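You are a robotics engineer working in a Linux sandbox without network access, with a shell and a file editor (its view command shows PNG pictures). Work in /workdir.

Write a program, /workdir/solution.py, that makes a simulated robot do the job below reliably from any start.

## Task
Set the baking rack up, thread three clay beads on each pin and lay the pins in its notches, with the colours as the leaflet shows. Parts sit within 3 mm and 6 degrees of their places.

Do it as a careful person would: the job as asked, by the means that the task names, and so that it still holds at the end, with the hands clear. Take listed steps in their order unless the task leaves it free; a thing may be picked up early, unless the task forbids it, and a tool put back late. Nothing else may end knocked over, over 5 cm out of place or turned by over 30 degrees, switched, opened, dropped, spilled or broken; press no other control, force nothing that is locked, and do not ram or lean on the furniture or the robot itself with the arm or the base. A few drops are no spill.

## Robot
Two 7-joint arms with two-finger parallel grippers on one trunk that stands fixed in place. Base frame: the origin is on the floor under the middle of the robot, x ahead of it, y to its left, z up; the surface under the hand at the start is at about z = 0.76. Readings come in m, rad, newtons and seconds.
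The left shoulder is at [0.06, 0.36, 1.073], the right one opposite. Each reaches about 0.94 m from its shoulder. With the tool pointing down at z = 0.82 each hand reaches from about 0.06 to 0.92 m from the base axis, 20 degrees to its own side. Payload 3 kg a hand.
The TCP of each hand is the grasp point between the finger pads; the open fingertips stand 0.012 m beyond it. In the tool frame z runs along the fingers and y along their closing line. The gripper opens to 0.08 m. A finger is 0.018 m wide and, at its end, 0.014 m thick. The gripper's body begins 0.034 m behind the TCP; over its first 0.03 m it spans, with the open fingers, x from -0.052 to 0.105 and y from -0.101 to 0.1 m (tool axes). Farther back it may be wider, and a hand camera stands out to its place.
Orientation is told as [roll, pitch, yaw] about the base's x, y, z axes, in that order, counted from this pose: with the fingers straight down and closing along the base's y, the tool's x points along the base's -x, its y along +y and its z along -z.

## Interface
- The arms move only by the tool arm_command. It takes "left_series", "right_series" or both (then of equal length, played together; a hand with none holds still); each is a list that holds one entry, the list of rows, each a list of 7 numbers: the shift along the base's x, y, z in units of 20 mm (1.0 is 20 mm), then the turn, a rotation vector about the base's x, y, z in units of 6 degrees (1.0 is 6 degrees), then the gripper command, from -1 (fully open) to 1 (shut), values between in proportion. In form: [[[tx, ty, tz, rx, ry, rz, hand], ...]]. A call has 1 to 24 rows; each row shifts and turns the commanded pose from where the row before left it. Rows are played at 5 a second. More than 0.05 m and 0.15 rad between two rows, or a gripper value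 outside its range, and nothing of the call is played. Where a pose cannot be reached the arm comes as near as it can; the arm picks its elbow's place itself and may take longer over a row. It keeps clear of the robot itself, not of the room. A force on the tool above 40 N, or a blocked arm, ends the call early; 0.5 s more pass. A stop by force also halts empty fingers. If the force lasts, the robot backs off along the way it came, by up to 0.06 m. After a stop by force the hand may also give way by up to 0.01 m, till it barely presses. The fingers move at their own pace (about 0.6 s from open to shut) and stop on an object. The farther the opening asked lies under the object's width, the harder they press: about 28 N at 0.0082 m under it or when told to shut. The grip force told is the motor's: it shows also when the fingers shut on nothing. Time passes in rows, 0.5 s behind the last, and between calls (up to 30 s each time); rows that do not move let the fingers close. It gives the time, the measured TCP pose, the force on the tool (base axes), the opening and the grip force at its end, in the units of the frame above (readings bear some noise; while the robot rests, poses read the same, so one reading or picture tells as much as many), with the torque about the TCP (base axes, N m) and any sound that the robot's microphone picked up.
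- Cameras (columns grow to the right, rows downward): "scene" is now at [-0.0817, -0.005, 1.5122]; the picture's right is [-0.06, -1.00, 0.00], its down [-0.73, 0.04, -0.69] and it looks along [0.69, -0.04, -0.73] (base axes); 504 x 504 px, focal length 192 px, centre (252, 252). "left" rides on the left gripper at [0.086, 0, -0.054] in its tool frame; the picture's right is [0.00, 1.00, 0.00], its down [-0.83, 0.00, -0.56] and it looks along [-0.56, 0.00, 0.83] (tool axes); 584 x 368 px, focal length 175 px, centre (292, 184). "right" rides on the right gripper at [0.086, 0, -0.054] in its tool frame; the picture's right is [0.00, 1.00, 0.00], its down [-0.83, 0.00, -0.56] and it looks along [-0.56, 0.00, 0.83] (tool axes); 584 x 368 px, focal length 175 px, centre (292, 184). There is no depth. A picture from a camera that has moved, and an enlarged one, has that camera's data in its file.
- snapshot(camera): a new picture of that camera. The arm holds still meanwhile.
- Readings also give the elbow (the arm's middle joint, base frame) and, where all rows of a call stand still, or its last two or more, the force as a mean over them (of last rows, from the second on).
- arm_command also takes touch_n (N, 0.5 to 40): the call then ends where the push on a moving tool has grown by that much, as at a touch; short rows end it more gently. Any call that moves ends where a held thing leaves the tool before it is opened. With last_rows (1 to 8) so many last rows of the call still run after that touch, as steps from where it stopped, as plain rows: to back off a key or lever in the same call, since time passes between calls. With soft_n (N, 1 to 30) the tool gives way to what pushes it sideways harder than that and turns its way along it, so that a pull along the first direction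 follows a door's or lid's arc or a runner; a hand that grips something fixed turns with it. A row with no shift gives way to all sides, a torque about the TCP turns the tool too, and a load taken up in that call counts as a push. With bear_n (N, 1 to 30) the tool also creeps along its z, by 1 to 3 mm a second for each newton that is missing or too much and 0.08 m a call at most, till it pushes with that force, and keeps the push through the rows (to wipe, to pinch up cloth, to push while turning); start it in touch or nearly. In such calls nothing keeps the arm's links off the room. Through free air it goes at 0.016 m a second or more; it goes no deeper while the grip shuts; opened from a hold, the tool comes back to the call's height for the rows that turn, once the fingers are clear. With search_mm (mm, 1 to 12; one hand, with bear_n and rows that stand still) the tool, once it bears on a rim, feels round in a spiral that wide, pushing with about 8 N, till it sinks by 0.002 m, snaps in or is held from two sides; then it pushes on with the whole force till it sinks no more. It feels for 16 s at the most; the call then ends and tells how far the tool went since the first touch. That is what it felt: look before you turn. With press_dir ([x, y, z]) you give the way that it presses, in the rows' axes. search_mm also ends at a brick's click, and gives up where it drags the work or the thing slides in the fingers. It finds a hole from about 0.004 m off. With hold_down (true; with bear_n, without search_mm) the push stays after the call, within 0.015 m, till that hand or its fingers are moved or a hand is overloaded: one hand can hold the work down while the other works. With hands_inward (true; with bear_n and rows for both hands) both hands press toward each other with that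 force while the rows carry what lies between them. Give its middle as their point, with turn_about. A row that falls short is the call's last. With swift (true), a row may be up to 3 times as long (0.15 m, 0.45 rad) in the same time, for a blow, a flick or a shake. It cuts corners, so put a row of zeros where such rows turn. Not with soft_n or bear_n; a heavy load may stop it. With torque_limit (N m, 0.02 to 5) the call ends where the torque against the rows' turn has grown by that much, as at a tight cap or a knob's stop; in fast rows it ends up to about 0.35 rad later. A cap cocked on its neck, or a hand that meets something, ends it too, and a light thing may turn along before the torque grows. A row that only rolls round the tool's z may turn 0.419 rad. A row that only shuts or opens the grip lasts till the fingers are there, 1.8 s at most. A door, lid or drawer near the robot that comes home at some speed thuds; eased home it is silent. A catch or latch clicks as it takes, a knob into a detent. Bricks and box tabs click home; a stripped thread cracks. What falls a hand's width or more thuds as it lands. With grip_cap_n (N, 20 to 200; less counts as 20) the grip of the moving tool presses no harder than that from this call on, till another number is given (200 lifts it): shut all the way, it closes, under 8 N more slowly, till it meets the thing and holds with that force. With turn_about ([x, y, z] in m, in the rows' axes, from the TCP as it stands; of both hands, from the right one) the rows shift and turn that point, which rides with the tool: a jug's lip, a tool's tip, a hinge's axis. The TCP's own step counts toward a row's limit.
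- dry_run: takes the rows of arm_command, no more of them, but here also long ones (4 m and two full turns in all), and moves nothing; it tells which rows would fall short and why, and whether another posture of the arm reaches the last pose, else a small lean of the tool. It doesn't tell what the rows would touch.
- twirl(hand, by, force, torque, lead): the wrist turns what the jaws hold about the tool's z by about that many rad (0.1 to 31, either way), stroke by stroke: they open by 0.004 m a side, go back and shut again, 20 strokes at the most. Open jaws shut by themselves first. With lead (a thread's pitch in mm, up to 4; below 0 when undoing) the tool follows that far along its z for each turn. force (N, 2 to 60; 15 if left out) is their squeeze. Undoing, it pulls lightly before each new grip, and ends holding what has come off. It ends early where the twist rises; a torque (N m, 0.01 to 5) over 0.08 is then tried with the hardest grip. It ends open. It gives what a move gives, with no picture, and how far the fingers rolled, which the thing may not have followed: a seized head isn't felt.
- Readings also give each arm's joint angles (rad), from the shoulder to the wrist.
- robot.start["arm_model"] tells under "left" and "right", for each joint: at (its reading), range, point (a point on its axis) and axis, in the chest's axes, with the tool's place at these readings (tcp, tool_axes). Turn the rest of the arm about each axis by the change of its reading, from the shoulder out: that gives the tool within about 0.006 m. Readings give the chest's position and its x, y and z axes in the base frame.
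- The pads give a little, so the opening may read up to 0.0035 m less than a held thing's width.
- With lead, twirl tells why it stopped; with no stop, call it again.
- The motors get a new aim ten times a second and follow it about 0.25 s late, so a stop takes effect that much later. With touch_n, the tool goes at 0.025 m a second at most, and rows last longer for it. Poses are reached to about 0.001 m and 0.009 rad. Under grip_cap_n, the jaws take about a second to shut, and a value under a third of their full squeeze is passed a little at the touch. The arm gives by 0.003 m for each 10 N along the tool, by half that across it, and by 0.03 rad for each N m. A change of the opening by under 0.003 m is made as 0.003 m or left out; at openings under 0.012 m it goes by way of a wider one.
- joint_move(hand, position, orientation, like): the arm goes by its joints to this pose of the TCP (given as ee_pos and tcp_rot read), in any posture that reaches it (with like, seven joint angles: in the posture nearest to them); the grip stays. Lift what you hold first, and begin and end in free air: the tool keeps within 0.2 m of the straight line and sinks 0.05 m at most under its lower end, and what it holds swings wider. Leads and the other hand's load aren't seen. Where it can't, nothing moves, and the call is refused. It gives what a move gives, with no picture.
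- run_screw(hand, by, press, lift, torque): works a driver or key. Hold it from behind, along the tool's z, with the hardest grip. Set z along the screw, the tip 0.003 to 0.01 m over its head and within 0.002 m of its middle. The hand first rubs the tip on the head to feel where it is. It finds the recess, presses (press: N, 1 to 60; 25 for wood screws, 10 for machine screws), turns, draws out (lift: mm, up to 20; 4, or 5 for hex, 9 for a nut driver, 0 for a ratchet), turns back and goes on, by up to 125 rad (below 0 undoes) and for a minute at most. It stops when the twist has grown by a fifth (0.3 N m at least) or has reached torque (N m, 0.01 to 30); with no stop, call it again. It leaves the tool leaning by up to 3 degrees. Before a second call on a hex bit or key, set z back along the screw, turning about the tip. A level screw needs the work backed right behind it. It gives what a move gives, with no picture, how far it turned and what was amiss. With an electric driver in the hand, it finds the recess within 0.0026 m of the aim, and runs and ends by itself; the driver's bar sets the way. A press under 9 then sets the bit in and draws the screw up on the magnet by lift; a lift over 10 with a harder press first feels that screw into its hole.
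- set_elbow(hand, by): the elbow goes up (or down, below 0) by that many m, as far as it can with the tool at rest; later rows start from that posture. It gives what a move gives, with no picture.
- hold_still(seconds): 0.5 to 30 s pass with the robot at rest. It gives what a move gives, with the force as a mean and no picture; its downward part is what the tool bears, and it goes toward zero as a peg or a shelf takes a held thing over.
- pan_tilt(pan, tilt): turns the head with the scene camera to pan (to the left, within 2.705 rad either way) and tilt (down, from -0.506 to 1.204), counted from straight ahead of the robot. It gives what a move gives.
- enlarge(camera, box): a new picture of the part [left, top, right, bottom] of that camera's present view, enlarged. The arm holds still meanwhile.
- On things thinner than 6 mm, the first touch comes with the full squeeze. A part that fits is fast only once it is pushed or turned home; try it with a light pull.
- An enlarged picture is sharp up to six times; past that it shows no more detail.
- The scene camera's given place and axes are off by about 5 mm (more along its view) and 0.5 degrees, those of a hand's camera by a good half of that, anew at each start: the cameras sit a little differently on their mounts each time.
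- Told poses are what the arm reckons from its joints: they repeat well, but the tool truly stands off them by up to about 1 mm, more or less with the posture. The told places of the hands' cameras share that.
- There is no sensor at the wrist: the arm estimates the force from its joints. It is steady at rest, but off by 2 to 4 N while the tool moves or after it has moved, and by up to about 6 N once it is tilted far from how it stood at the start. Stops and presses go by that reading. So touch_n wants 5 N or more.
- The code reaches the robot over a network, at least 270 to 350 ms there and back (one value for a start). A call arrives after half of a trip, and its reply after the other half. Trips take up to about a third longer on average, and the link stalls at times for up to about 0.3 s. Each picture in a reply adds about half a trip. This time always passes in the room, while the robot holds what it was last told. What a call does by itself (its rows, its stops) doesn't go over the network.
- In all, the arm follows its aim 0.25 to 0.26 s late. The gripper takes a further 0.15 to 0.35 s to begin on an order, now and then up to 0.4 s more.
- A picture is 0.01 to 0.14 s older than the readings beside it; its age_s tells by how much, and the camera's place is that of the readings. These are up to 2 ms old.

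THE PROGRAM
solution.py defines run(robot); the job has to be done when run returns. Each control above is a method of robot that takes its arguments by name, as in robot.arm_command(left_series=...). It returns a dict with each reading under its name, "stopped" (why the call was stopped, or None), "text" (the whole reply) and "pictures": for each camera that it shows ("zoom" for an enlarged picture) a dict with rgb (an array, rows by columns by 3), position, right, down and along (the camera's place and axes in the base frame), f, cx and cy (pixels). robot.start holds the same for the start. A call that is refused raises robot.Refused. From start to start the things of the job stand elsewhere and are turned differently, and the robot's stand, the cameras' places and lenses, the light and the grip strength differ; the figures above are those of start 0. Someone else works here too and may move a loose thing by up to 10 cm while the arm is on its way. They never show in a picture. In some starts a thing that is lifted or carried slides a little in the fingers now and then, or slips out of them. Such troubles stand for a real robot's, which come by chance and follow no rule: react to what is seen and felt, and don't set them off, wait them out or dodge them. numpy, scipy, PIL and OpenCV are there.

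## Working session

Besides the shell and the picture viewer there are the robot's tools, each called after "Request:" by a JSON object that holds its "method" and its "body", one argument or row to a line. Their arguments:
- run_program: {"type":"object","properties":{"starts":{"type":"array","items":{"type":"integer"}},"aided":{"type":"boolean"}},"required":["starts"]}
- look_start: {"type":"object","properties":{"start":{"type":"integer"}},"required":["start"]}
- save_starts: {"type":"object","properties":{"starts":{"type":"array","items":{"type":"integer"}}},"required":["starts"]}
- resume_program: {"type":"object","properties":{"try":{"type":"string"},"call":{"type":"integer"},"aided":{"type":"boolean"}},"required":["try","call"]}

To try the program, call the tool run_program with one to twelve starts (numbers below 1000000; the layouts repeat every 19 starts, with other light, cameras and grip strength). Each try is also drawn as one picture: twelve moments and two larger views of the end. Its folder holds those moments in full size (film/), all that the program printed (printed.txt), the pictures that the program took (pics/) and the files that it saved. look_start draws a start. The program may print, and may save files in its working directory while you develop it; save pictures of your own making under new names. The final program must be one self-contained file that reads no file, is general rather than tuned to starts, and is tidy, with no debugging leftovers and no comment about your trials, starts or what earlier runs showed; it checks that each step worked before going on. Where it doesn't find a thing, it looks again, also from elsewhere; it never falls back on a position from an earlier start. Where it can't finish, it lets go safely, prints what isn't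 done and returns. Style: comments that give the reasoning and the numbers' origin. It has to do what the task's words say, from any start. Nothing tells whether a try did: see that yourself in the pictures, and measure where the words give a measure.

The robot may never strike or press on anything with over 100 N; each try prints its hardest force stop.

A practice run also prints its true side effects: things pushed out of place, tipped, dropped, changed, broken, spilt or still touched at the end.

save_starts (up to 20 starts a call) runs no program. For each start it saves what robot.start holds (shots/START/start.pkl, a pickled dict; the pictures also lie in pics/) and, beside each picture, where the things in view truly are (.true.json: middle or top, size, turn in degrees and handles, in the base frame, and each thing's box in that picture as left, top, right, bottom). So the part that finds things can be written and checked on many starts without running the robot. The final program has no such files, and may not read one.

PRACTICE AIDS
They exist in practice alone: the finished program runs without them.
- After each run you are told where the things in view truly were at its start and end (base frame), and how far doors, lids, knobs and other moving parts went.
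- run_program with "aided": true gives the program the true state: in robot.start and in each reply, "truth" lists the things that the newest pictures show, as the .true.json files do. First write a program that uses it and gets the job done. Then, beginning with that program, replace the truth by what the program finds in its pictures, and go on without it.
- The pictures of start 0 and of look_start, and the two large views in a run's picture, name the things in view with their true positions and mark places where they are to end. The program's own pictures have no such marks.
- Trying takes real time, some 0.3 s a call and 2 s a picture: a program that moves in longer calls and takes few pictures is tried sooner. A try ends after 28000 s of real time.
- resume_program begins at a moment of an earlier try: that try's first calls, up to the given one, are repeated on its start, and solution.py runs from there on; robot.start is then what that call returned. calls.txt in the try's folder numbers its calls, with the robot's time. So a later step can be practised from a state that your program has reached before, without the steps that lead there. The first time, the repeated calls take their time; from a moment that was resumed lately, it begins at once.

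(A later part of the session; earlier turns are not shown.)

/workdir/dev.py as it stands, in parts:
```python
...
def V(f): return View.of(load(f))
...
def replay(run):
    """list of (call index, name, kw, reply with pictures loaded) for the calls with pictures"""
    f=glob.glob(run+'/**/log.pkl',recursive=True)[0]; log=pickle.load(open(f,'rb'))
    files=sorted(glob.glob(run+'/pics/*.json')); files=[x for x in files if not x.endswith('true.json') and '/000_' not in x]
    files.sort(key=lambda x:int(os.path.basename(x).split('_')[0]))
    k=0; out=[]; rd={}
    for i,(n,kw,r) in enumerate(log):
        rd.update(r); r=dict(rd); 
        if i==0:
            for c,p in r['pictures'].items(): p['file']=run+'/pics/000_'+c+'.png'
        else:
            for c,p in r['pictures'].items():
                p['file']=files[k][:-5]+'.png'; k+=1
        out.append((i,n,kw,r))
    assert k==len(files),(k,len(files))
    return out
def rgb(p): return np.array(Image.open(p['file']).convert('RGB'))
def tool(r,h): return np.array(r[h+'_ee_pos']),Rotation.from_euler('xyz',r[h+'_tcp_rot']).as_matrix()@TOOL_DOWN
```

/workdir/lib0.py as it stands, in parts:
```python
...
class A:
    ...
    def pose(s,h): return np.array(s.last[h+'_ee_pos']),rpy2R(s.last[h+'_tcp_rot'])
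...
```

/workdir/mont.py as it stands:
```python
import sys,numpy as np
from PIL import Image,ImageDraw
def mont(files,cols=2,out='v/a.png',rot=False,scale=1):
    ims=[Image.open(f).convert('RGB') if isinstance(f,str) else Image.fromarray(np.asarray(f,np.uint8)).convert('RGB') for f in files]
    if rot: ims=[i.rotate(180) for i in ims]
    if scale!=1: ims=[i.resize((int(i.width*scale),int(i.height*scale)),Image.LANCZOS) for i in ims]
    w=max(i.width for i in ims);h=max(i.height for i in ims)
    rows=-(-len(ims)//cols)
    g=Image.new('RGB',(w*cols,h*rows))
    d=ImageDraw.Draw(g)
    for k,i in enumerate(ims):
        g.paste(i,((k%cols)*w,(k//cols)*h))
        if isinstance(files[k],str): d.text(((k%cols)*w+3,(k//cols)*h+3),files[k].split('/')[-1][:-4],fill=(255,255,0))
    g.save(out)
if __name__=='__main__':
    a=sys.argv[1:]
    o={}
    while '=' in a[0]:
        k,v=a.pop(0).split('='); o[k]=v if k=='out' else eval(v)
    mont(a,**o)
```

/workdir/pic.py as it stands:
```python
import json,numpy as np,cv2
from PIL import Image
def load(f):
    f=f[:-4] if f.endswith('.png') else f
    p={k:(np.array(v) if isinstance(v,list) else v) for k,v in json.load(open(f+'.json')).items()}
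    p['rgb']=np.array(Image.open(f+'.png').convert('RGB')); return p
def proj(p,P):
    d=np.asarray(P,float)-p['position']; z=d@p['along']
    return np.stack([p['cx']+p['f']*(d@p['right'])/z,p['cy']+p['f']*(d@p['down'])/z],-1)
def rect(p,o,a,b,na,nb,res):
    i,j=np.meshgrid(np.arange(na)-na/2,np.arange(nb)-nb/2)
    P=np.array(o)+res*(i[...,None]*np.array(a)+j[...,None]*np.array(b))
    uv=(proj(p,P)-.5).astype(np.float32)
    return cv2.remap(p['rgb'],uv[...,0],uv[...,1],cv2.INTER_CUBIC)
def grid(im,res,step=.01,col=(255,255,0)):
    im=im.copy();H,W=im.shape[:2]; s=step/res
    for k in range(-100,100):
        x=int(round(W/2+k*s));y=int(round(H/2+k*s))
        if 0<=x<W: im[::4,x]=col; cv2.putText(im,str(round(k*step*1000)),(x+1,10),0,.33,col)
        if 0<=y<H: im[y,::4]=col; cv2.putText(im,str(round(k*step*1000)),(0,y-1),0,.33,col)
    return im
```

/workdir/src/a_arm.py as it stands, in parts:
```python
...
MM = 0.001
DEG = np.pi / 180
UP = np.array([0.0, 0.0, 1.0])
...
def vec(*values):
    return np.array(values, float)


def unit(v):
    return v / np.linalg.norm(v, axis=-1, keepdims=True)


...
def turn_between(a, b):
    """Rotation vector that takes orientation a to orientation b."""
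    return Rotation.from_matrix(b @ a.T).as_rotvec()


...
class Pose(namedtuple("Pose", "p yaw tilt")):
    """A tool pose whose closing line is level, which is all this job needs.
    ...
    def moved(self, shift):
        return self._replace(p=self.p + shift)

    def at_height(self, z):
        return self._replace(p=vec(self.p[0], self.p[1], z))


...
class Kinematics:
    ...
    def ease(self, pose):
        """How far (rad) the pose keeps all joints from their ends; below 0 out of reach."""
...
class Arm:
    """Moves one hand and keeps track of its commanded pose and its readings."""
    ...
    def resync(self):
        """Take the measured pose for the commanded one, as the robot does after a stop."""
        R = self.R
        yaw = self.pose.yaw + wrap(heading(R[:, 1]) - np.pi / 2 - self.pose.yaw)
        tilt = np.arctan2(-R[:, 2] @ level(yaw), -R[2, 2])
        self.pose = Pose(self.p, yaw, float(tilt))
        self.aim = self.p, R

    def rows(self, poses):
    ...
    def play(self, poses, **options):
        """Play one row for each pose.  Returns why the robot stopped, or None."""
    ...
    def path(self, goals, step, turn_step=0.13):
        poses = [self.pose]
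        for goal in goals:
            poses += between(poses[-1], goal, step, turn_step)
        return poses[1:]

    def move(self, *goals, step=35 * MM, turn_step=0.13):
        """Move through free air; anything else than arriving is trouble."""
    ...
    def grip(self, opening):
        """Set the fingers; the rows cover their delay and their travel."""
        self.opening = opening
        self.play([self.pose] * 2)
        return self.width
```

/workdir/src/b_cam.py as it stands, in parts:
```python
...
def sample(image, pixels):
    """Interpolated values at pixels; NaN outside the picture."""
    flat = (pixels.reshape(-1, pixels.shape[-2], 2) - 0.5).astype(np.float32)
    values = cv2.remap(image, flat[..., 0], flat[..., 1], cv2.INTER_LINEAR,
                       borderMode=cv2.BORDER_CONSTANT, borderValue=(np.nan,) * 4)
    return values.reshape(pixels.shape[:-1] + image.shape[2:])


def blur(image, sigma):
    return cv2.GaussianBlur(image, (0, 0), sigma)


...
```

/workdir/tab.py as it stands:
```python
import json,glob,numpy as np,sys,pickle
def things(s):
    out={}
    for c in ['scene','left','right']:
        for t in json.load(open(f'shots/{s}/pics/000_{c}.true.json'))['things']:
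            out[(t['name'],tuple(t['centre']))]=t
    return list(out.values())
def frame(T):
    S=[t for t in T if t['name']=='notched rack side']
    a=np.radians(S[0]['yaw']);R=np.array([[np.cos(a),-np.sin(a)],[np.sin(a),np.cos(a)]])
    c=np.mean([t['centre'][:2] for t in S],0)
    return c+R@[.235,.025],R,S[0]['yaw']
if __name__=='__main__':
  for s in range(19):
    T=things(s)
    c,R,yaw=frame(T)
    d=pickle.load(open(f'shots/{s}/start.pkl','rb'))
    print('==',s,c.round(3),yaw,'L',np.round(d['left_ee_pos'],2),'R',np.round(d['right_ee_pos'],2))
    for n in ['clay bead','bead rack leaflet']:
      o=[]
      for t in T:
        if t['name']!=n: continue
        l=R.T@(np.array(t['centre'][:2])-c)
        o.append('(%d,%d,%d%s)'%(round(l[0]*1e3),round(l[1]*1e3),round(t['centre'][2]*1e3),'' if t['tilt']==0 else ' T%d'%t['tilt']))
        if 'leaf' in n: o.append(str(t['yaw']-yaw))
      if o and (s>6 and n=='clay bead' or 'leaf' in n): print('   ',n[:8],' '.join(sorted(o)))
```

```bash
cd /workdir && cat solution.py | sed -n '/^def run/,$p' | head -150; cat t_fing.py; cat t_cal.py
```

```text
def run(robot):
    rd=dict(robot.start)
    L,Rr=Arm(robot,'left',rd),Arm(robot,'right',rd)
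    def zoom(a,P):
        R=a.R; c=a.p+R@vec(.086,0,-.054); A=R@np.array([[0,1,0],[-.83,0,-.56],[-.56,0,.83]]).T
        d=(P-c)@A; uv=d[:,:2]/d[:,2:]*174.8+[292,184]
        lo=np.maximum(uv.min(0)-8,0); hi=np.minimum(uv.max(0)+8,[584,368])
        robot.enlarge(camera=a.name,box=[int(x) for x in (*lo,*hi)])
    P=vec(.66,.01,.783)+np.array([[.072*i,.06*j,0] for i in(-1,1) for j in(-1,1)])
    Rr.move(Pose(vec(.4,-.5,1.05),0,0))
    for a,s in ((L,1),(Rr,-1)):
        for yaw,tilt,z,back in ((0,0,.91,0),(0,15,.91,0),(-60,0,.91,0),(-120,10,.92,-.02),(-180,0,.92,0),(-180,-15,.93,.03),(-170,30,.91,-.07),(60,0,.91,0),(90,20,.92,-.05),(0,0,.84,.0)):
            y=s*yaw*DEG
            Q=Pose(vec(.66,.01,z)-level(y)*back+(vec(0,-.03,0) if z<.9 else 0),y,tilt*DEG)
            if a.kinematics.ease(Q)<.2: print('skip',yaw,tilt); continue
            try: a.move(a.pose.at_height(.95),Q.at_height(.95),Q); zoom(a,P)
            except Trouble as e: print(yaw,tilt,e)
        for w,box in ((.08,[172,200,412,320]),(.04,[212,210,372,310]),(0,[244,225,340,295])):
            a.grip(w); rd.update(robot.hold_still(seconds=.6)); robot.enlarge(camera=a.name,box=box); print(a.name,a.width)
        a.grip(.08)
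        if s==1:
            for g in(0,1):
                a.move(a.pose.at_height(1.0),Pose(vec(.70,-.03,.95),0,-20*DEG)); a.move(Pose(vec(.76,-.06,.90),0,-35*DEG))
                robot.enlarge(camera='left',box=[210,60,390,200] if g else [150,20,450,240]); a.move(Pose(vec(.70,-.03,.95),0,-20*DEG))
        a.move(a.pose.at_height(1.0),Pose(vec(.4,s*.45,1.05),0,0))

import pickle as _pk, traceback as _tb
_job=run
class _Rec:
    def __init__(s,r):
        s._r=r; s.start=r.start; s.Refused=r.Refused; s.log=[]; s._add('start',{},r.start)
    def _add(s,name,kw,rep):
        o={k:v for k,v in rep.items() if k!='pictures'}
        o['pictures']={c:{k:v for k,v in p.items() if k!='rgb'} for c,p in rep.get('pictures',{}).items()}
        s.log.append((name,kw,o))
    def __getattr__(s,n):
        def f(**kw):
            rep=getattr(s._r,n)(**kw); s._add(n,kw,rep); return rep
        return f
def run(robot):
    r=_Rec(robot)
    try: _job(r)
    except Exception: print(_tb.format_exc())
    finally: _pk.dump(r.log,open('log.pkl','wb'))
from dev import *
MOUNT=vec(.086,0,-.054); a=np.radians(34.0); AX=np.array([[0,1,0],[-np.cos(a),0,-np.sin(a)],[-np.sin(a),0,np.cos(a)]])
def pads(v,ch,w,g):
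    xn,xf,zt,zb,ta,tb,tc,td=g
    P=[];O=[];T=[];S=[]
    k=np.linspace(.12,.88,14)[:,None]
    for s in(-1,1):
        Y=lambda t:s*(w/2+t)
        for a,b,o in (((xn,Y(ta),zt),(xn,Y(tb),zb),(0,s,0)),((xn,Y(tc),zt),(xf,Y(td),zt),(0,s,0)),((xn,Y(tb),zb),(xn,Y(.002),zb),(0,0,1)),((xf,Y(td),zt),(xf,Y(.002),zt),(-1,0,0))):
            a,b=vec(*a),vec(*b); P.append(a+k*(b-a)); O.append(np.tile(o,(14,1))); T.append(np.tile(unit(b-a),(14,1)))
    return v.edges(ch,np.concatenate(P),np.concatenate(O),1,np.concatenate(T))
g0=vec(.009,-.009,-.006,.009,.0086,.0086,.0076,.0076)
C=[]
for run in sorted(glob.glob('runs/013_*')):
  L=replay(run)
  for h in('left','right'):
    Z=[r for i,n,kw,r in L if n=='enlarge' and kw['camera']==h][:13]
    vs=[]
    for k,r in enumerate(Z):
        p=r['pictures']['zoom']; t,R=tool(r,h)
        if k>=10: t,R=np.zeros(3),np.eye(3)
        vs.append(View.of(dict(p,rgb=rgb(p)))._replace(position=t+R@MOUNT,axes=AX@R.T))
    C.append((vs[:10],[v.brightness for v in vs[:10]],vs[10:],[v.brightness for v in vs[10:]]))
O=outline(rectangle(0,0,0,.06,.072),.012)
S=np.concatenate([outline(rectangle(s*.0385,0,0,.00325,.0609),.012,.2) for s in(-1,1)],1)
A=np.concatenate([O,S],1); sg=np.r_[-np.ones(O.shape[1]),np.ones(S.shape[1])]
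def one(c,x,g,fing=True):
    bv,bc,fv,fc=c; fr=Frame(vec(.66,.01,.783),-np.pi/2).nudged(x[6:10])
    cor=lambda v:v.corrected(x[:6])._replace(f=v.f*(1+x[10]))
    return [cor(v).edges(c,fr.at(A[0]),A[1]@fr.R.T,sg,A[2]@fr.R.T) for v,c in zip(bv,bc)]+([pads(cor(v),c,w,g) for v,c,w in zip(fv,fc,(.08,.04,0))] if fing else [])
G=[];ims=[]
for c in C:
    sp=[.004]*3+[.01]*3+[.002]*3+[.01,.01]
    x,met=fit_edges(lambda x:one(c,x,g0,False),sp,[.008,.005,.003,.002,.001,.001])
    per=[fit_edges(lambda y:[one(c,x+np.r_[np.zeros(6),y,0],g0,False)[i]],[.002]*3+[.01],[.002,.001])[0] for i in range(10)]
    y,met=fit_edges(lambda y:one(c,x,g0+y)[10:],[.002]*8,[.003,.002,.001,.001,.0005])
    print('cam',(x[:3]*1e3).round(2),np.degrees(x[3:6]).round(2),'base',(x[6:9]*1e3).round(2),np.degrees(x[9]).round(2),'f',x[10].round(4),'sd',(np.std(per,0)*1e3).round(2),'\n   pad',((g0+y)*1e3).round(2),np.concatenate(met).mean().round(2))
    G.append((x,g0+y))
pickle.dump((C,G),open('cal2.pkl','wb')) if 0 else None
g=np.mean([q[1] for q in G],0); print(g*1e3)
for c,(x,_) in zip(C,G):
  for sel in ([0,1,2],[0]):
    z,m=fit_edges(lambda z:[pads(c[2][i].corrected(z),c[3][i],(.08,.04,0)[i],g) for i in sel],[.003]*3+[.005]*3,[.006,.004,.002,.001,.0005,.0005])
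    print('   fingers only',sel,((z-x[:6])[:3]*1e3).round(2),np.degrees((z-x[:6])[3:]).round(2),np.concatenate(m).mean().round(2))
from dev import *
out={}
for run in sorted(glob.glob('runs/011_*')):
  F=sorted(glob.glob(run+'/pics/*zoom.png'))
  for h,FF in (('L',F[:13]),('R',F[13:])):
    views=[V(f) for f in FF[:10]]; ch=[blur(v.brightness,.8) for v in views]
    def model(x):
        fr=Frame(vec(.66,.01,.783),-np.pi/2).nudged(x[6:10])
        O=outline(rectangle(0,0,0,.06,.072),.005)
        S=np.concatenate([outline(rectangle(s*(.038+x[11]),0,0,.003+x[12],.061+x[13]),.005,.2) for s in(-1,1)],1)
        A=np.concatenate([O,S],1); sg=np.r_[-np.ones(O.shape[1]),np.ones(S.shape[1])]
        return [v.corrected(x[:6])._replace(f=v.f*(1+x[10])).edges(c,fr.at(A[0]),A[1]@fr.R.T,sg,A[2]@fr.R.T) for v,c in zip(views,ch)]
    sp=[.004]*3+[.01]*3+[.002]*3+[.005,.01,.001,.001,.001]
    x,met=fit_edges(model,sp,[.008,.006,.004,.003,.002,.0015,.001,.001])
    print(run[-7:],h,'cam',(x[:3]*1e3).round(2),np.degrees(x[3:6]).round(2),'base',(x[6:9]*1e3).round(2),np.degrees(x[9]).round(2),'f',x[10].round(4),'slot',(x[11:]*1e3).round(2),np.mean(np.concatenate(met)).round(2))
    E=model(x)
    per=[]
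    for i in range(10):
        y,_=fit_edges(lambda y:[model(x+np.r_[np.zeros(6),y,np.zeros(4)])[i]],[.002]*3+[.01],[.002,.001,.001]); per.append(np.r_[y[:3]*1e3,np.degrees(y[3])])
    print('   per view sd',np.std(per,0).round(2))
    out[run,h]=(x,FF[10:])
pickle.dump(out,open('cal.pkl','wb'))
mont([draw(views[i].corrected(x[:6]),[E[i]],[met[i]]) for i in (0,3,6,9)])
```

```bash
cd /workdir && cat t_m.py t_m2.py; cat > t_m3.py <<'E'
from dev import *
for run in sorted(glob.glob('runs/013_*')):
  L=replay(run)
  for h in('left','right'):
    Z=[r for i,n,kw,r in L if n=='enlarge' and kw['camera']==h]
    A=[];b=[];rot=[]
    for r in Z:
        p=r['pictures']['zoom']; t,R=tool(r,h)
        A.append(np.c_[R,np.eye(3)]); b.append(np.array(p['position'])-t)
        ax=np.array([p[k] for k in('right','down','along')])
        rot.append(ax@R)
    x=np.linalg.lstsq(np.concatenate(A),np.concatenate(b),rcond=None)[0]
    res=(np.concatenate(b)-np.concatenate(A)@x).reshape(-1,3)*1e3
    rr=np.array([turn_between(rot[0].T,q.T) for q in rot])*1e3
    print(run,h,(x*1e3).round(2),'res sd',res.std(0).round(2),'rot sd mrad',rr.std(0).round(2))
    if h=='left' and '20' in run: print(np.c_[res,rr-rr.mean(0)].round(2))
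print([ (n,sorted(r.keys())) for n,kw,r in pickle.load(open(glob.glob(run+'/**/log.pkl',recursive=True)[0],'rb')) if n=='enlarge'][0])
print({k:v for k,v in p.items()})
E
python3 t_m3.py
```

```text
from dev import *
a=np.radians(34.1); AX=np.array([[0,1,0],[-np.cos(a),0,-np.sin(a)],[-np.sin(a),0,np.cos(a)]])
def mount(s,h):
    d=pickle.load(open(f'shots/{s}/start.pkl','rb')); v=View.of(d['pictures'][h])
    R=Rotation.from_euler('xyz',d[h+'_tcp_rot']).as_matrix()@TOOL_DOWN
    return (v.position-d[h+'_ee_pos'])@R, v.axes@R
if __name__=='__main__':
  M=[]
  for s in list(range(23))+[24,30,32,38]:
    for h in('left','right'):
        p,A=mount(s,h); M.append(np.r_[p*1e3,np.degrees(turn_between(AX,A))])
  print(np.mean(M,0).round(2),np.std(M,0).round(2)); print(np.round(M[:6],2)); print(np.round(M[40:42],2))
from dev import *
from t_m import AX
for run in ['runs/013_start20','runs/013_start6']:
  for h in ('left','right'):
    M=[]
    for i,n,kw,r in replay(run):
        if n=='enlarge' and kw['camera']==h:
            p=r['pictures']['zoom']; t,R=tool(r,h); A=np.array([p[k] for k in('right','down','along')])
            M.append(np.r_[(p['position']-t)@R*1e3,np.degrees(turn_between(AX,A@R))])
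    print(run,h); print(np.round(M[:10],1).T)
print(p,kw,r.keys())
runs/013_start15 left [ 86.19   0.1  -54.16   0.23  -0.37   0.66] res sd [0.27 0.22 0.46] rot sd mrad [0.92 1.03 0.91]
runs/013_start15 right [ 86.23   0.03 -54.27  -1.18  -0.15  -0.53] res sd [0.13 0.2  0.3 ] rot sd mrad [1.16 1.1  0.79]
runs/013_start20 left [ 86.43  -0.1  -54.54   0.53   0.44   0.59] res sd [0.19 0.28 0.46] rot sd mrad [0.99 0.96 0.77]
[[ 0.14  0.16  0.29  0.41  0.53  0.22]
 [ 0.22  0.37 -0.08  0.64  0.44  1.29]
 [-0.11 -0.26 -0.03  0.84  0.29 -0.46]
 [-0.23 -0.12  0.38  0.32 -0.88 -1.25]
 [ 0.02  0.08  0.42 -1.45 -0.24 -0.42]
 [-0.04  0.11  0.12 -1.12 -0.31 -0.11]
 [ 0.11  0.26  0.3  -0.37 -1.79  0.04]
 [-0.23 -0.05  0.32 -0.83  2.13  1.02]
 [-0.43 -0.19 -0.13 -2.1  -1.04  1.54]
 [ 0.01 -0.66 -0.56  0.1   0.83 -0.51]
 [ 0.11 -0.06  0.04  0.21  0.6  -0.65]
 [ 0.11 -0.06  0.04  0.21  0.6  -0.65]
 [ 0.11 -0.16  0.04  0.21  0.6  -0.65]
 [ 0.36  0.05  0.32  1.8  -1.2   0.4 ]
 [-0.15  0.55 -1.48  1.13 -0.57  0.18]]
runs/013_start20 right [ 86.42   0.1  -53.99   0.31  -1.64  -0.34] res sd [0.25 0.31 0.34] rot sd mrad [1.19 1.25 0.88]
runs/013_start6 left [ 86.31  -0.06 -54.32  -0.53   0.2    0.48] res sd [0.21 0.41 0.54] rot sd mrad [0.75 1.42 0.6 ]
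runs/013_start6 right [ 86.22   0.06 -53.98   0.75   0.81  -0.38] res sd [0.14 0.14 0.31] rot sd mrad [0.87 0.88 0.93]
('enlarge', ['2.69 times; it has an f, cx and cy of its own', 'pictures', 'stopped', 'text', 'truth'])
{'position': array([ 0.5757, -0.0201,  0.8945]), 'right': array([0.0027, 1.    , 0.0026]), 'down': array([ 0.8267, -0.0037,  0.5626]), 'along': array([ 0.5626,  0.0006, -0.8267]), 'f': 918.7, 'cx': 292.0, 'cy': -215.5, 'age_s': 0.025, 'file': 'runs/013_start6/pics/091_zoom.png'}
```

```bash
cd /workdir && python3 - <<'E'
from dev import *
F=[]
for run in sorted(glob.glob('runs/013_*'))[:2]:
    Z=[r for i,n,kw,r in replay(run) if n=='enlarge' and kw['camera']=='left']
    F+=[r['pictures']['zoom']['file'] for r in Z[13:15]]
print(F); mont(F,rot=True)
E
cat start0/pics/000_scene.true.json 2>/dev/null | head -c 1500; ls start0 start0/pics
```

```text
['runs/013_start15/pics/045_zoom.png', 'runs/013_start15/pics/049_zoom.png', 'runs/013_start20/pics/044_zoom.png', 'runs/013_start20/pics/049_zoom.png']
start0:
pics

start0/pics:
000_left.json
000_left.png
000_right.json
000_right.png
000_scene.json
000_scene.png
```

View /workdir/v/a.png

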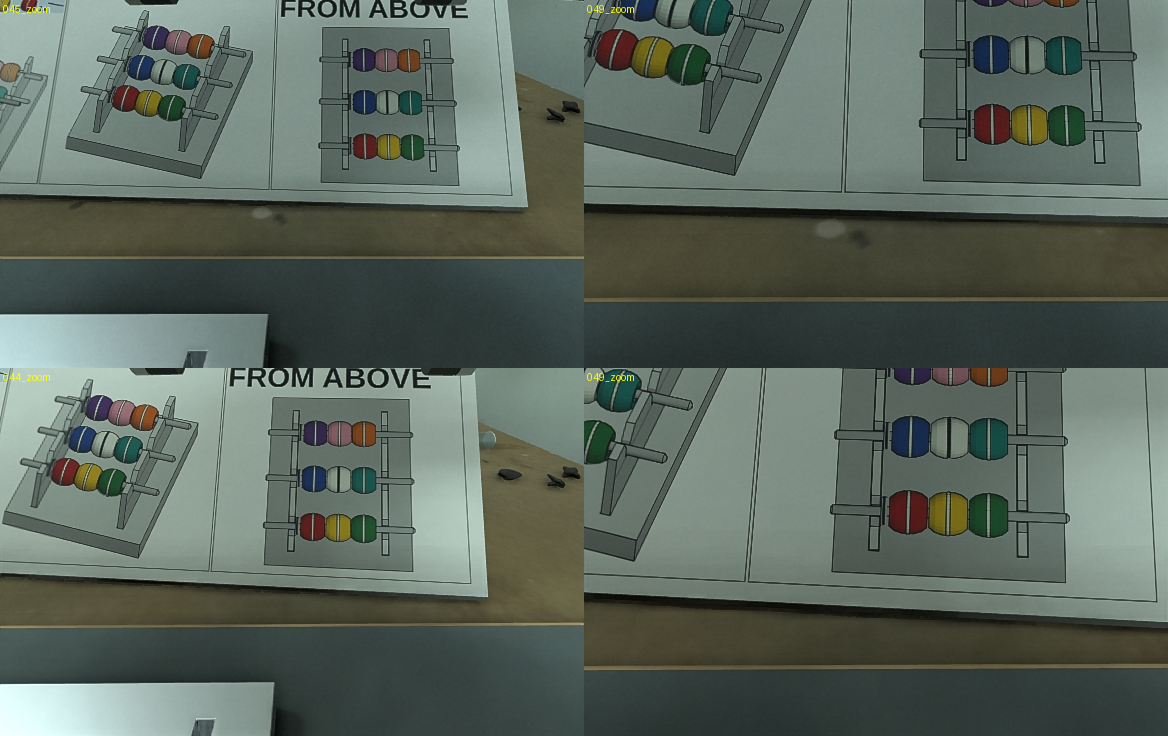

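```bash
cd /workdir && python3 - <<'E'
from dev import *
ims=[]
for f,f2,c in (('runs/013_start15/pics/045_zoom.png','runs/013_start15/pics/049_zoom.png',[(322,28),(449,29),(459,185),(321,182)]),):
    v=V(f); g=v.rgb[::-1,::-1].copy(); ch=blur(g.mean(2),.6)
    c=np.array(c,np.float32)
    # refine by line fits on the dark outline
    L=[]
    for a,b in zip(c,np.roll(c,-1,0)):
        t=unit(b-a); n=vec(-t[1],t[0]); P=[]
        for s in np.linspace(.05,.95,30):
            o=np.linspace(-3,3,61); pts=a+s*(b-a)+o[:,None]*n
            val=sample(ch,pts[None])[0]; P.append(pts[val.argmin()])
        P=np.array(P,np.float32); vx,vy,x0,y0=cv2.fitLine(P,cv2.DIST_L1,0,.01,.01).ravel(); L.append(np.cross([x0,y0,1],[x0+vx,y0+vy,1]))
    C=np.array([np.cross(L[i-1],L[i]) for i in range(4)]); C=C[:,:2]/C[:,2:]; print(C)
    K=8
    dst=np.array([[10,10],[130,10],[130,154],[10,154]],np.float32)*K
    H=cv2.getPerspectiveTransform((C-.5).astype(np.float32),dst-.5)
    r=cv2.warpPerspective(g,H,(140*K,164*K),flags=cv2.INTER_CUBIC)
    r=np.clip(r*1.4,0,255).astype(np.uint8)
    for u in range(-65,70,5):
        x=(u+70)*K; cv2.line(r,(x,(82+13)*K),(x,(82+16+(u%10==0)*2)*K),(255,0,0),1)
        if u%10==0: cv2.putText(r,str(u),(x-12,(82+21)*K),0,.5,(255,0,0))
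    Image.fromarray(r[60*K:140*K]).save('v/a.png')
    G=r.mean(2)
    for vv in (82,124):
        for dv in (0,5):
            row=ndimage.gaussian_filter1d(G[(vv+dv)*K-8:(vv+dv)*K+8].mean(0),1.5)
            mins=[i for i in range(6,len(row)-6) if row[i]==row[i-6:i+7].min() and row[i-6:i+7].max()-row[i]>8]
            maxs=[i for i in range(6,len(row)-6) if row[i]==row[i-6:i+7].max() and row[i]-row[i-6:i+7].min()>15]
            print(vv,dv,'dark',[round((i+.5)/K-70,1) for i in mins],'\n   light',[round((i+.5)/K-70,1) for i in maxs])
E
```

```text
[[322.78217326  27.34309946]
 [448.87236949  28.79290967]
 [458.59698923 185.54189373]
 [321.33738215 182.05142596]]
82 0 dark [-62.2, -35.3, -34.2, -30.8, -22.4, -19.6, -10.4, -7.6, -0.3, 3.2, 10.4, 19.7, 22.3, 30.8, 33.1, 60.9, 62.6] 
   light [-63.8, -60.3, -36.8, -32.4, -20.9, -8.8, -2.2, 2.2, 8.9, 21.1, 32.2, 59.7, 61.7, 63.9]
82 5 dark [-60.1, -41.2, -35.6, -34.1, -30.8, -22.3, -19.6, -10.9, -7.7, -0.3, 7.7, 10.2, 11.9, 19.7, 22.9, 30.7, 33.9, 36.2, 38.4, 41.6, 59.9] 
   light [-61.7, -42.4, -39.9, -37.8, -34.7, -32.4, -21.1, -8.9, -2.2, 2.1, 8.8, 10.8, 18.7, 21.1, 35.1, 37.4, 39.6, 42.8, 58.4, 61.8]
124 0 dark [-61.9, -35.8, -34.1, -30.9, -22.8, -19.4, -10.2, -7.6, -1.2, 1.1, 11.4, 19.3, 22.4, 30.8, 36.4, 41.3, 60.8] 
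   light [-64.1, -60.7, -37.1, -35.1, -32.6, -20.9, -8.8, -2.2, -0.1, 12.6, 21.2, 32.4, 63.8]
124 5 dark [-59.9, -41.3, -35.8, -34.2, -30.3, -22.8, -19.4, -10.3, -1.2, 1.4, 11.4, 19.7, 23.1, 30.4, 33.8, 36.2, 39.2, 41.3, 60.1, 62.7] 
   light [-61.3, -58.8, -42.4, -40.1, -37.2, -34.8, -32.4, -20.8, -2.3, -0.1, 21.1, 32.8, 34.8, 40.2, 42.7, 58.6, 61.8]
```

View /workdir/v/a.png

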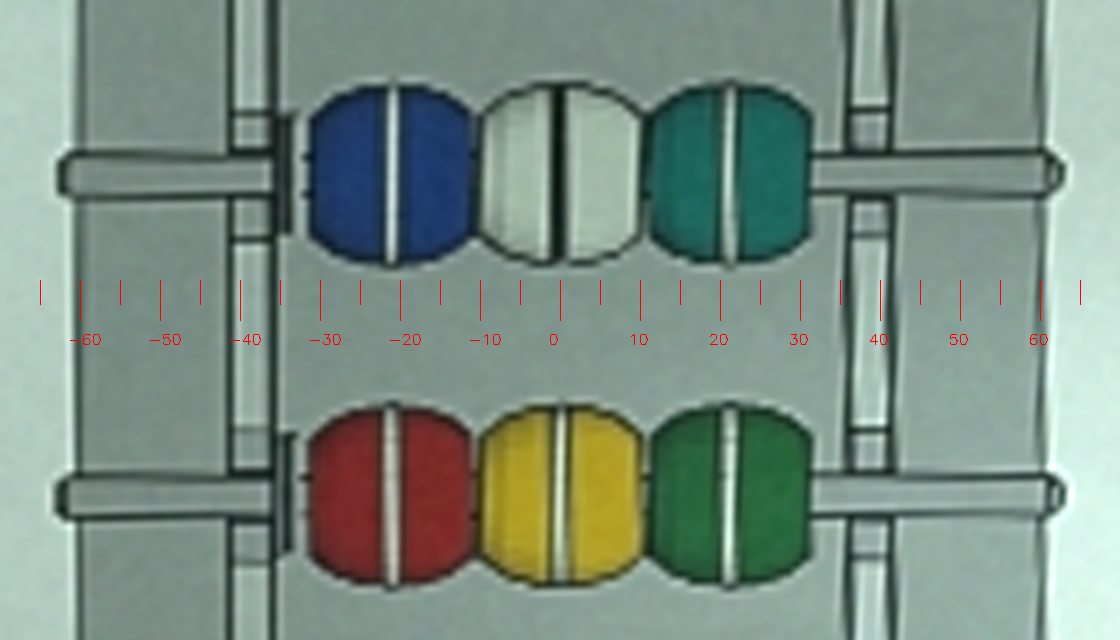

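```bash
cd /workdir && python3 - <<'E'
import json,collections
d=json.load(open('shots/0/pics/000_scene.true.json'))
print([k for k in d])
seen=set()
for t in d['things']:
    if t['name'] not in seen or t.get('tilt'): print(t)
    seen.add(t['name'])
for k in d:
    if k!='things': print(k,str(d[k])[:600])
from tab import *
c=collections.Counter()
for s in range(19):
    for t in things(s):
        if t['name']=='clay bead': c[(t['tilt'],t['centre'][2])]+=1
print(c)
E
ls runs/009_start1 runs/009_start1/film; python3 -c "
from PIL import Image
i=Image.open('start0/pics/000_scene.png');print(i.size)"
```

```text
['time_s', 'things']
{'name': 'notched rack side', 'centre': [0.813, 0.198, 0.797], 'size': [0.005, 0.12, 0.048], 'yaw': -135.0, 'tilt': 0, 'foot_top_z': [0.773, 0.821], 'box': [199, 217, 217, 232]}
{'name': 'bead pin', 'centre': [0.686, 0.163, 0.835], 'size': [0.015, 0.015, 0.125], 'yaw': -135.0, 'tilt': 0, 'foot_top_z': [0.773, 0.898]}
{'name': 'clay bead', 'centre': [0.407, -0.013, 0.779], 'size': [0.022, 0.022, 0.02], 'yaw': -52.0, 'tilt': 0, 'foot_top_z': [0.769, 0.789]}
{'name': 'clay bead', 'centre': [0.459, 0.106, 0.77], 'size': [0.022, 0.022, 0.02], 'yaw': -134.0, 'tilt': 90, 'foot_top_z': [0.756, 0.785]}
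{'name': 'clay bead', 'centre': [0.39, -0.24, 0.77], 'size': [0.022, 0.022, 0.02], 'yaw': -61.0, 'tilt': 90, 'foot_top_z': [0.756, 0.785]}
{'name': 'clay bead', 'centre': [0.51, 0.148, 0.77], 'size': [0.022, 0.022, 0.02], 'yaw': -9.0, 'tilt': 90, 'foot_top_z': [0.756, 0.785]}
{'name': 'baking rack base', 'centre': [0.651, 0.0, 0.776], 'size': [0.12, 0.144, 0.014], 'yaw': -135.0, 'tilt': 0, 'foot_top_z': [0.769, 0.783], 'box': [226, 233, 261, 260]}
{'name': 'bead board', 'centre': [0.622, 0.028, 0.775], 'size': [0.6, 0.3, 0.031], 'yaw': -135.0, 'tilt': 0, 'foot_top_z': [0.76, 0.791], 'box': [182, 216, 302, 305]}
time_s 0.0
Counter({(0, 0.779): 132, (90, 0.77): 19, (0, 0.77): 13, (180, 0.77): 6})
runs/009_start1:
calls.txt
film
film.png
pics
printed.txt
solution.py

runs/009_start1/film:
00_0s.png
01_11s.png
02_22s.png
03_33s.png
04_46s.png
05_60s.png
06_71s.png
07_87s.png
08_102s.png
09_115s.png
10_131s.png
11_139s.png
(504, 504)
```

View /workdir/start0/pics/000_scene.png

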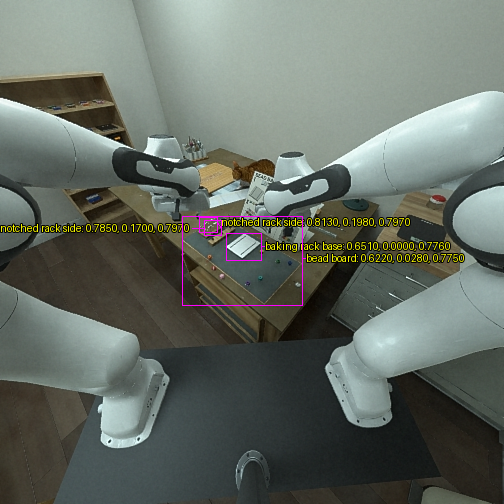

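```bash
cd /workdir && cat > x_thread.py <<'E'
def run(robot):
    rd=dict(robot.start)
    L,Rr=Arm(robot,'left',rd),Arm(robot,'right',rd)
    T=rd['truth']
    def zoom(a,c,r):
        R=a.R; cam=a.p+R@vec(.086,0,-.054); A=R@np.array([[0,1,0],[-.83,0,-.56],[-.56,0,.83]]).T
        d=(c-cam)@A; uv=d[:2]/d[2]*174.8+[292,184]; h=max(31,r/d[2]*175*1.2); h=vec(h*584/368,h)
        uv=np.clip(uv,h,[584,368]-h)
        return robot.enlarge(camera=a.name,box=[int(x) for x in (*(uv-h),*(uv+h))])
    beads=[vec(*t['centre']) for t in T if t['name']=='clay bead' and t['tilt']!=90]
    Rr.move(Pose(vec(.35,-.55,1.1),0,0))
    beads=[b for b in beads if L.kinematics.ease(Pose(b,0,0))>.2 and b[0]<.76]
    print(len(beads))
    offs=[(0,1),(0,1.6),(0,2.2),(0,2.8),(0,3.5),(2,0),(-2,0),(3,0),(-3,0)]
    for k,(b,o) in enumerate(zip(beads,offs)):
        pin=vec(.66+[.04,-.025,-.09][k//3],.15,.898); yaw=-90*DEG
        g=Pose(b+UP*.0045,0,0); L.opening=.045
        L.move(L.pose.at_height(.95),g.at_height(.95),g.moved(UP*.04)); zoom(L,b,.02); L.move(g,step=.015); w=L.grip(0)
        inh=L.R.T@(b-L.p)
        h=Pose(pin+UP*(.0145+.006),yaw,0); h=h.moved(-h.R@(inh*vec(1,0,0))+h.R@vec(*o,0)*MM)
        L.move(g.at_height(.97),h.at_height(.97)); zoom(L,(L.p+pin)/2,.045); L.move(h); zoom(L,pin+UP*.008,.025)
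        err=L.R.T@(L.p+L.R@(inh*vec(1,0,1))-pin)
        s=L.play(L.path([h.moved(-UP*.024)],.002),touch_n=6)
        print(k,o,'w',w,'err',(err*1e3).round(1),'stop',s and s[:60],'in',round((pin[2]-L.p[2]+.0145)*1e3,1),'F',L.force)
        if s:
            r=robot.arm_command(**L.rows([L.pose]*4),bear_n=8,search_mm=5); rd.update(r); L.resync()
            print('   search',r['stopped'],'|',[l for l in r['text'].split('\n') if 'ee_pos' not in l and ':' not in l[:28]][:3],'in',round((pin[2]-L.p[2]+.0145)*1e3,1),(L.R.T@(L.p+L.R@(inh*vec(1,0,1))-pin)*1e3).round(1))
            s=L.play(L.path([L.pose.at_height(h.p[2]-.024)],.002),touch_n=8); print('   then',s and s[:50],round((pin[2]-L.p[2]+.0145)*1e3,1))
        L.grip(.035); L.move(L.pose.at_height(.95)); r=zoom(L,pin-UP*.04,.06)
        print('   ',[(t['name'][:6],t['centre'],t['tilt']) for t in r['truth'] if np.hypot(*(vec(*t['centre'])-pin)[:2])<.02])
E
cat src/a_arm.py x_thread.py rec.py > solution.py
```

```text
(no output)
```

Request:
{"method": "run_program", "body": {
  "starts": [1],
  "aided": true
}}

```text
start 1: the program ran to its end; ended at 131 s after 63 calls; force stops 0; side effects: none; picture: runs/014_start1/film.png
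truly, at the start (base frame, m): notched rack side middle [0.635, 0.265, 0.797], turned -90.0 degrees; notched rack side middle [0.635, 0.225, 0.797], turned -90.0 degrees; bead pin middle [0.57, 0.15, 0.835], turned -90.0 degrees; clay bead middle [0.448, -0.086, 0.77], turned 68.0 degrees; clay bead middle [0.583, -0.247, 0.779], turned -13.0 degrees; clay bead middle [0.553, -0.056, 0.779], turned 36.0 degrees; bead pin middle [0.635, 0.15, 0.835], turned -90.0 degrees; clay bead middle [0.506, 0.018, 0.779], turned -9.0 degrees; clay bead middle [0.509, -0.236, 0.779], turned 46.0 degrees; clay bead middle [0.508, -0.068, 0.779], turned -38.0 degrees; bead pin middle [0.7, 0.15, 0.835], turned -90.0 degrees; clay bead middle [0.776, -0.299, 0.77], turned -49.0 degrees; clay bead middle [0.631, -0.224, 0.779], turned -76.0 degrees; clay bead middle [0.635, -0.113, 0.779], turned 73.0 degrees; bead board middle [0.62, 0.01, 0.775], turned -90.0 degrees; baking rack base middle [0.66, 0.01, 0.776], turned -90.0 degrees
truly, at the end (base frame, m): notched rack side middle [0.635, 0.265, 0.797], turned -90.0 degrees; notched rack side middle [0.635, 0.225, 0.797], turned -90.0 degrees; bead pin middle [0.57, 0.15, 0.835], turned -90.0 degrees; clay bead middle [0.448, -0.086, 0.77], turned 68.0 degrees; clay bead middle [0.583, -0.247, 0.779], turned -13.0 degrees; clay bead middle [0.702, 0.149, 0.813], turned -51.0 degrees; bead pin middle [0.635, 0.15, 0.835], turned -85.0 degrees; clay bead middle [0.702, 0.148, 0.833], turned -98.0 degrees; clay bead middle [0.702, 0.148, 0.853], turned -32.0 degrees; clay bead middle [0.696, 0.098, 0.779], turned 151.0 degrees; bead pin middle [0.702, 0.149, 0.836], turned -90.0 degrees; clay bead middle [0.776, -0.299, 0.77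], turned -49.0 degrees; clay bead middle [0.631, -0.224, 0.779], turned -76.0 degrees; clay bead middle [0.635, 0.15, 0.813], turned -24.0 degrees; bead board middle [0.62, 0.01, 0.775], turned -90.0 degrees; baking rack base middle [0.66, 0.01, 0.776], turned -90.0 degrees
5
0 (0, 1) w 0.0206 err [  0.2   1.6 -15.4] stop None in 17.3 F [-0.5 -1.7 -0.2]
    [('clay b', [0.701, 0.15, 0.813], 0), ('bead p', [0.7, 0.15, 0.835], 0)]
1 (0, 1.6) w 0.0206 err [  0.    1.4 -16.4] stop None in 16.3 F [-0.5 -0.9  1.3]
    [('clay b', [0.701, 0.15, 0.813], 0), ('clay b', [0.701, 0.15, 0.833], 0), ('bead p', [0.7, 0.15, 0.835], 0)]
2 (0, 2.2) w 0.021 err [  1.    2.9 -16.1] stop None in 15.1 F [-0.3 -0.1  0.9]
    [('clay b', [0.701, 0.149, 0.813], 2), ('clay b', [0.702, 0.148, 0.833], 2), ('clay b', [0.702, 0.148, 0.853], 2), ('bead p', [0.701, 0.149, 0.836], 2)]
3 (0, 2.8) w 0.0206 err [  0.5   4.2 -15.8] stop stopped in row 7 (left hand): the force on the tool changed  in -2.9 F [0.1 0.1 0.7]
   search None | ["left joints allow a turn about the tool's z of: [2.967, -3.84]", 'the left tool went since the first touch: [0.0046, -0.0026, -0.0001]'] in -2.6 [-2.4  9.5 -9.5]
   then stopped in row 4 (left hand): the force on the too -2.7
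    [('bead p', [0.635, 0.15, 0.835], 0)]
4 (0, 3.5) w 0.0196 err [ -0.6   3.1 -16.5] stop None in 17.7 F [ 0.6 -0.3  1.3]
    [('bead p', [0.635, 0.15, 0.835], 0), ('clay b', [0.635, 0.15, 0.813], 0)]
```

```bash
cd /workdir && python3 - <<'E'
from dev import *
Z=[r['pictures']['zoom']['file'] for i,n,kw,r in replay('runs/014_start1') if n=='enlarge']
mont([Z[i] for i in (0,1,2,3,8,9,10,11,18)],cols=3,rot=True,scale=.8)
E
```

```text
(no output)
```

View /workdir/v/a.png

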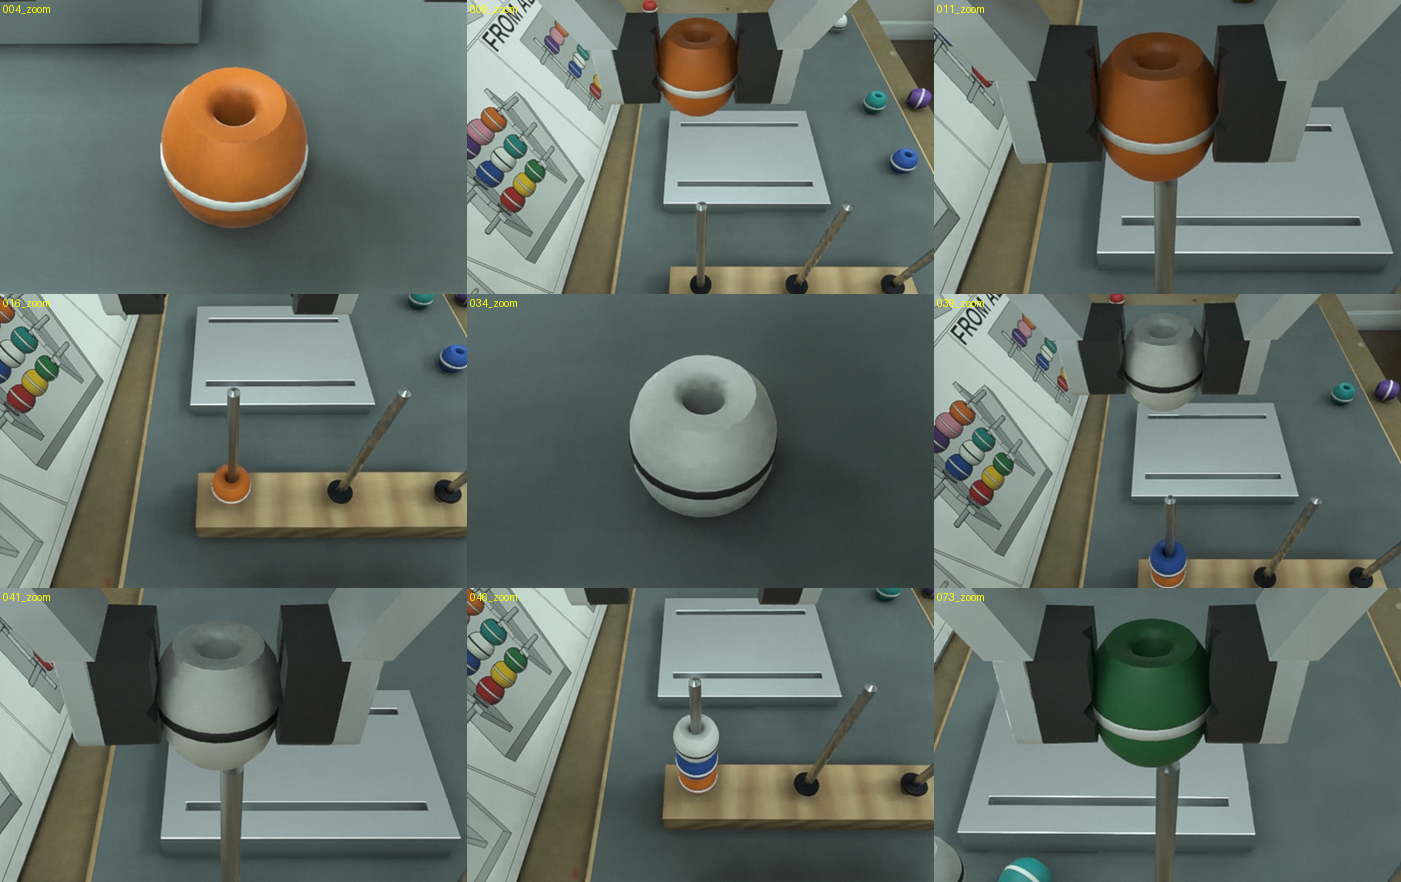

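```bash
cd /workdir && ls runs/009_start1/pics/*.png | tr '\n' ' ' | sed 's#runs/009_start1/pics/##g'; python3 - <<'E'
from dev import *
F=[f for f in sorted(glob.glob('runs/009_start1/pics/*.png')) if '/000_' not in f]
mont(F[:6]+F[-3:],cols=3,rot=True,scale=.8)
E
```

```text
000_left.png 000_right.png 000_scene.png 009_zoom.png 012_zoom.png 017_zoom.png 025_zoom.png 027_zoom.png 032_zoom.png 038_zoom.png 041_zoom.png 044_zoom.png 047_zoom.png 054_zoom.png 056_zoom.png 059_zoom.png 062_zoom.png 069_zoom.png 071_zoom.png 074_zoom.png 077_zoom.png 083_zoom.png 087_zoom.png 091_zoom.png 094_right.png 099_right.png 
```

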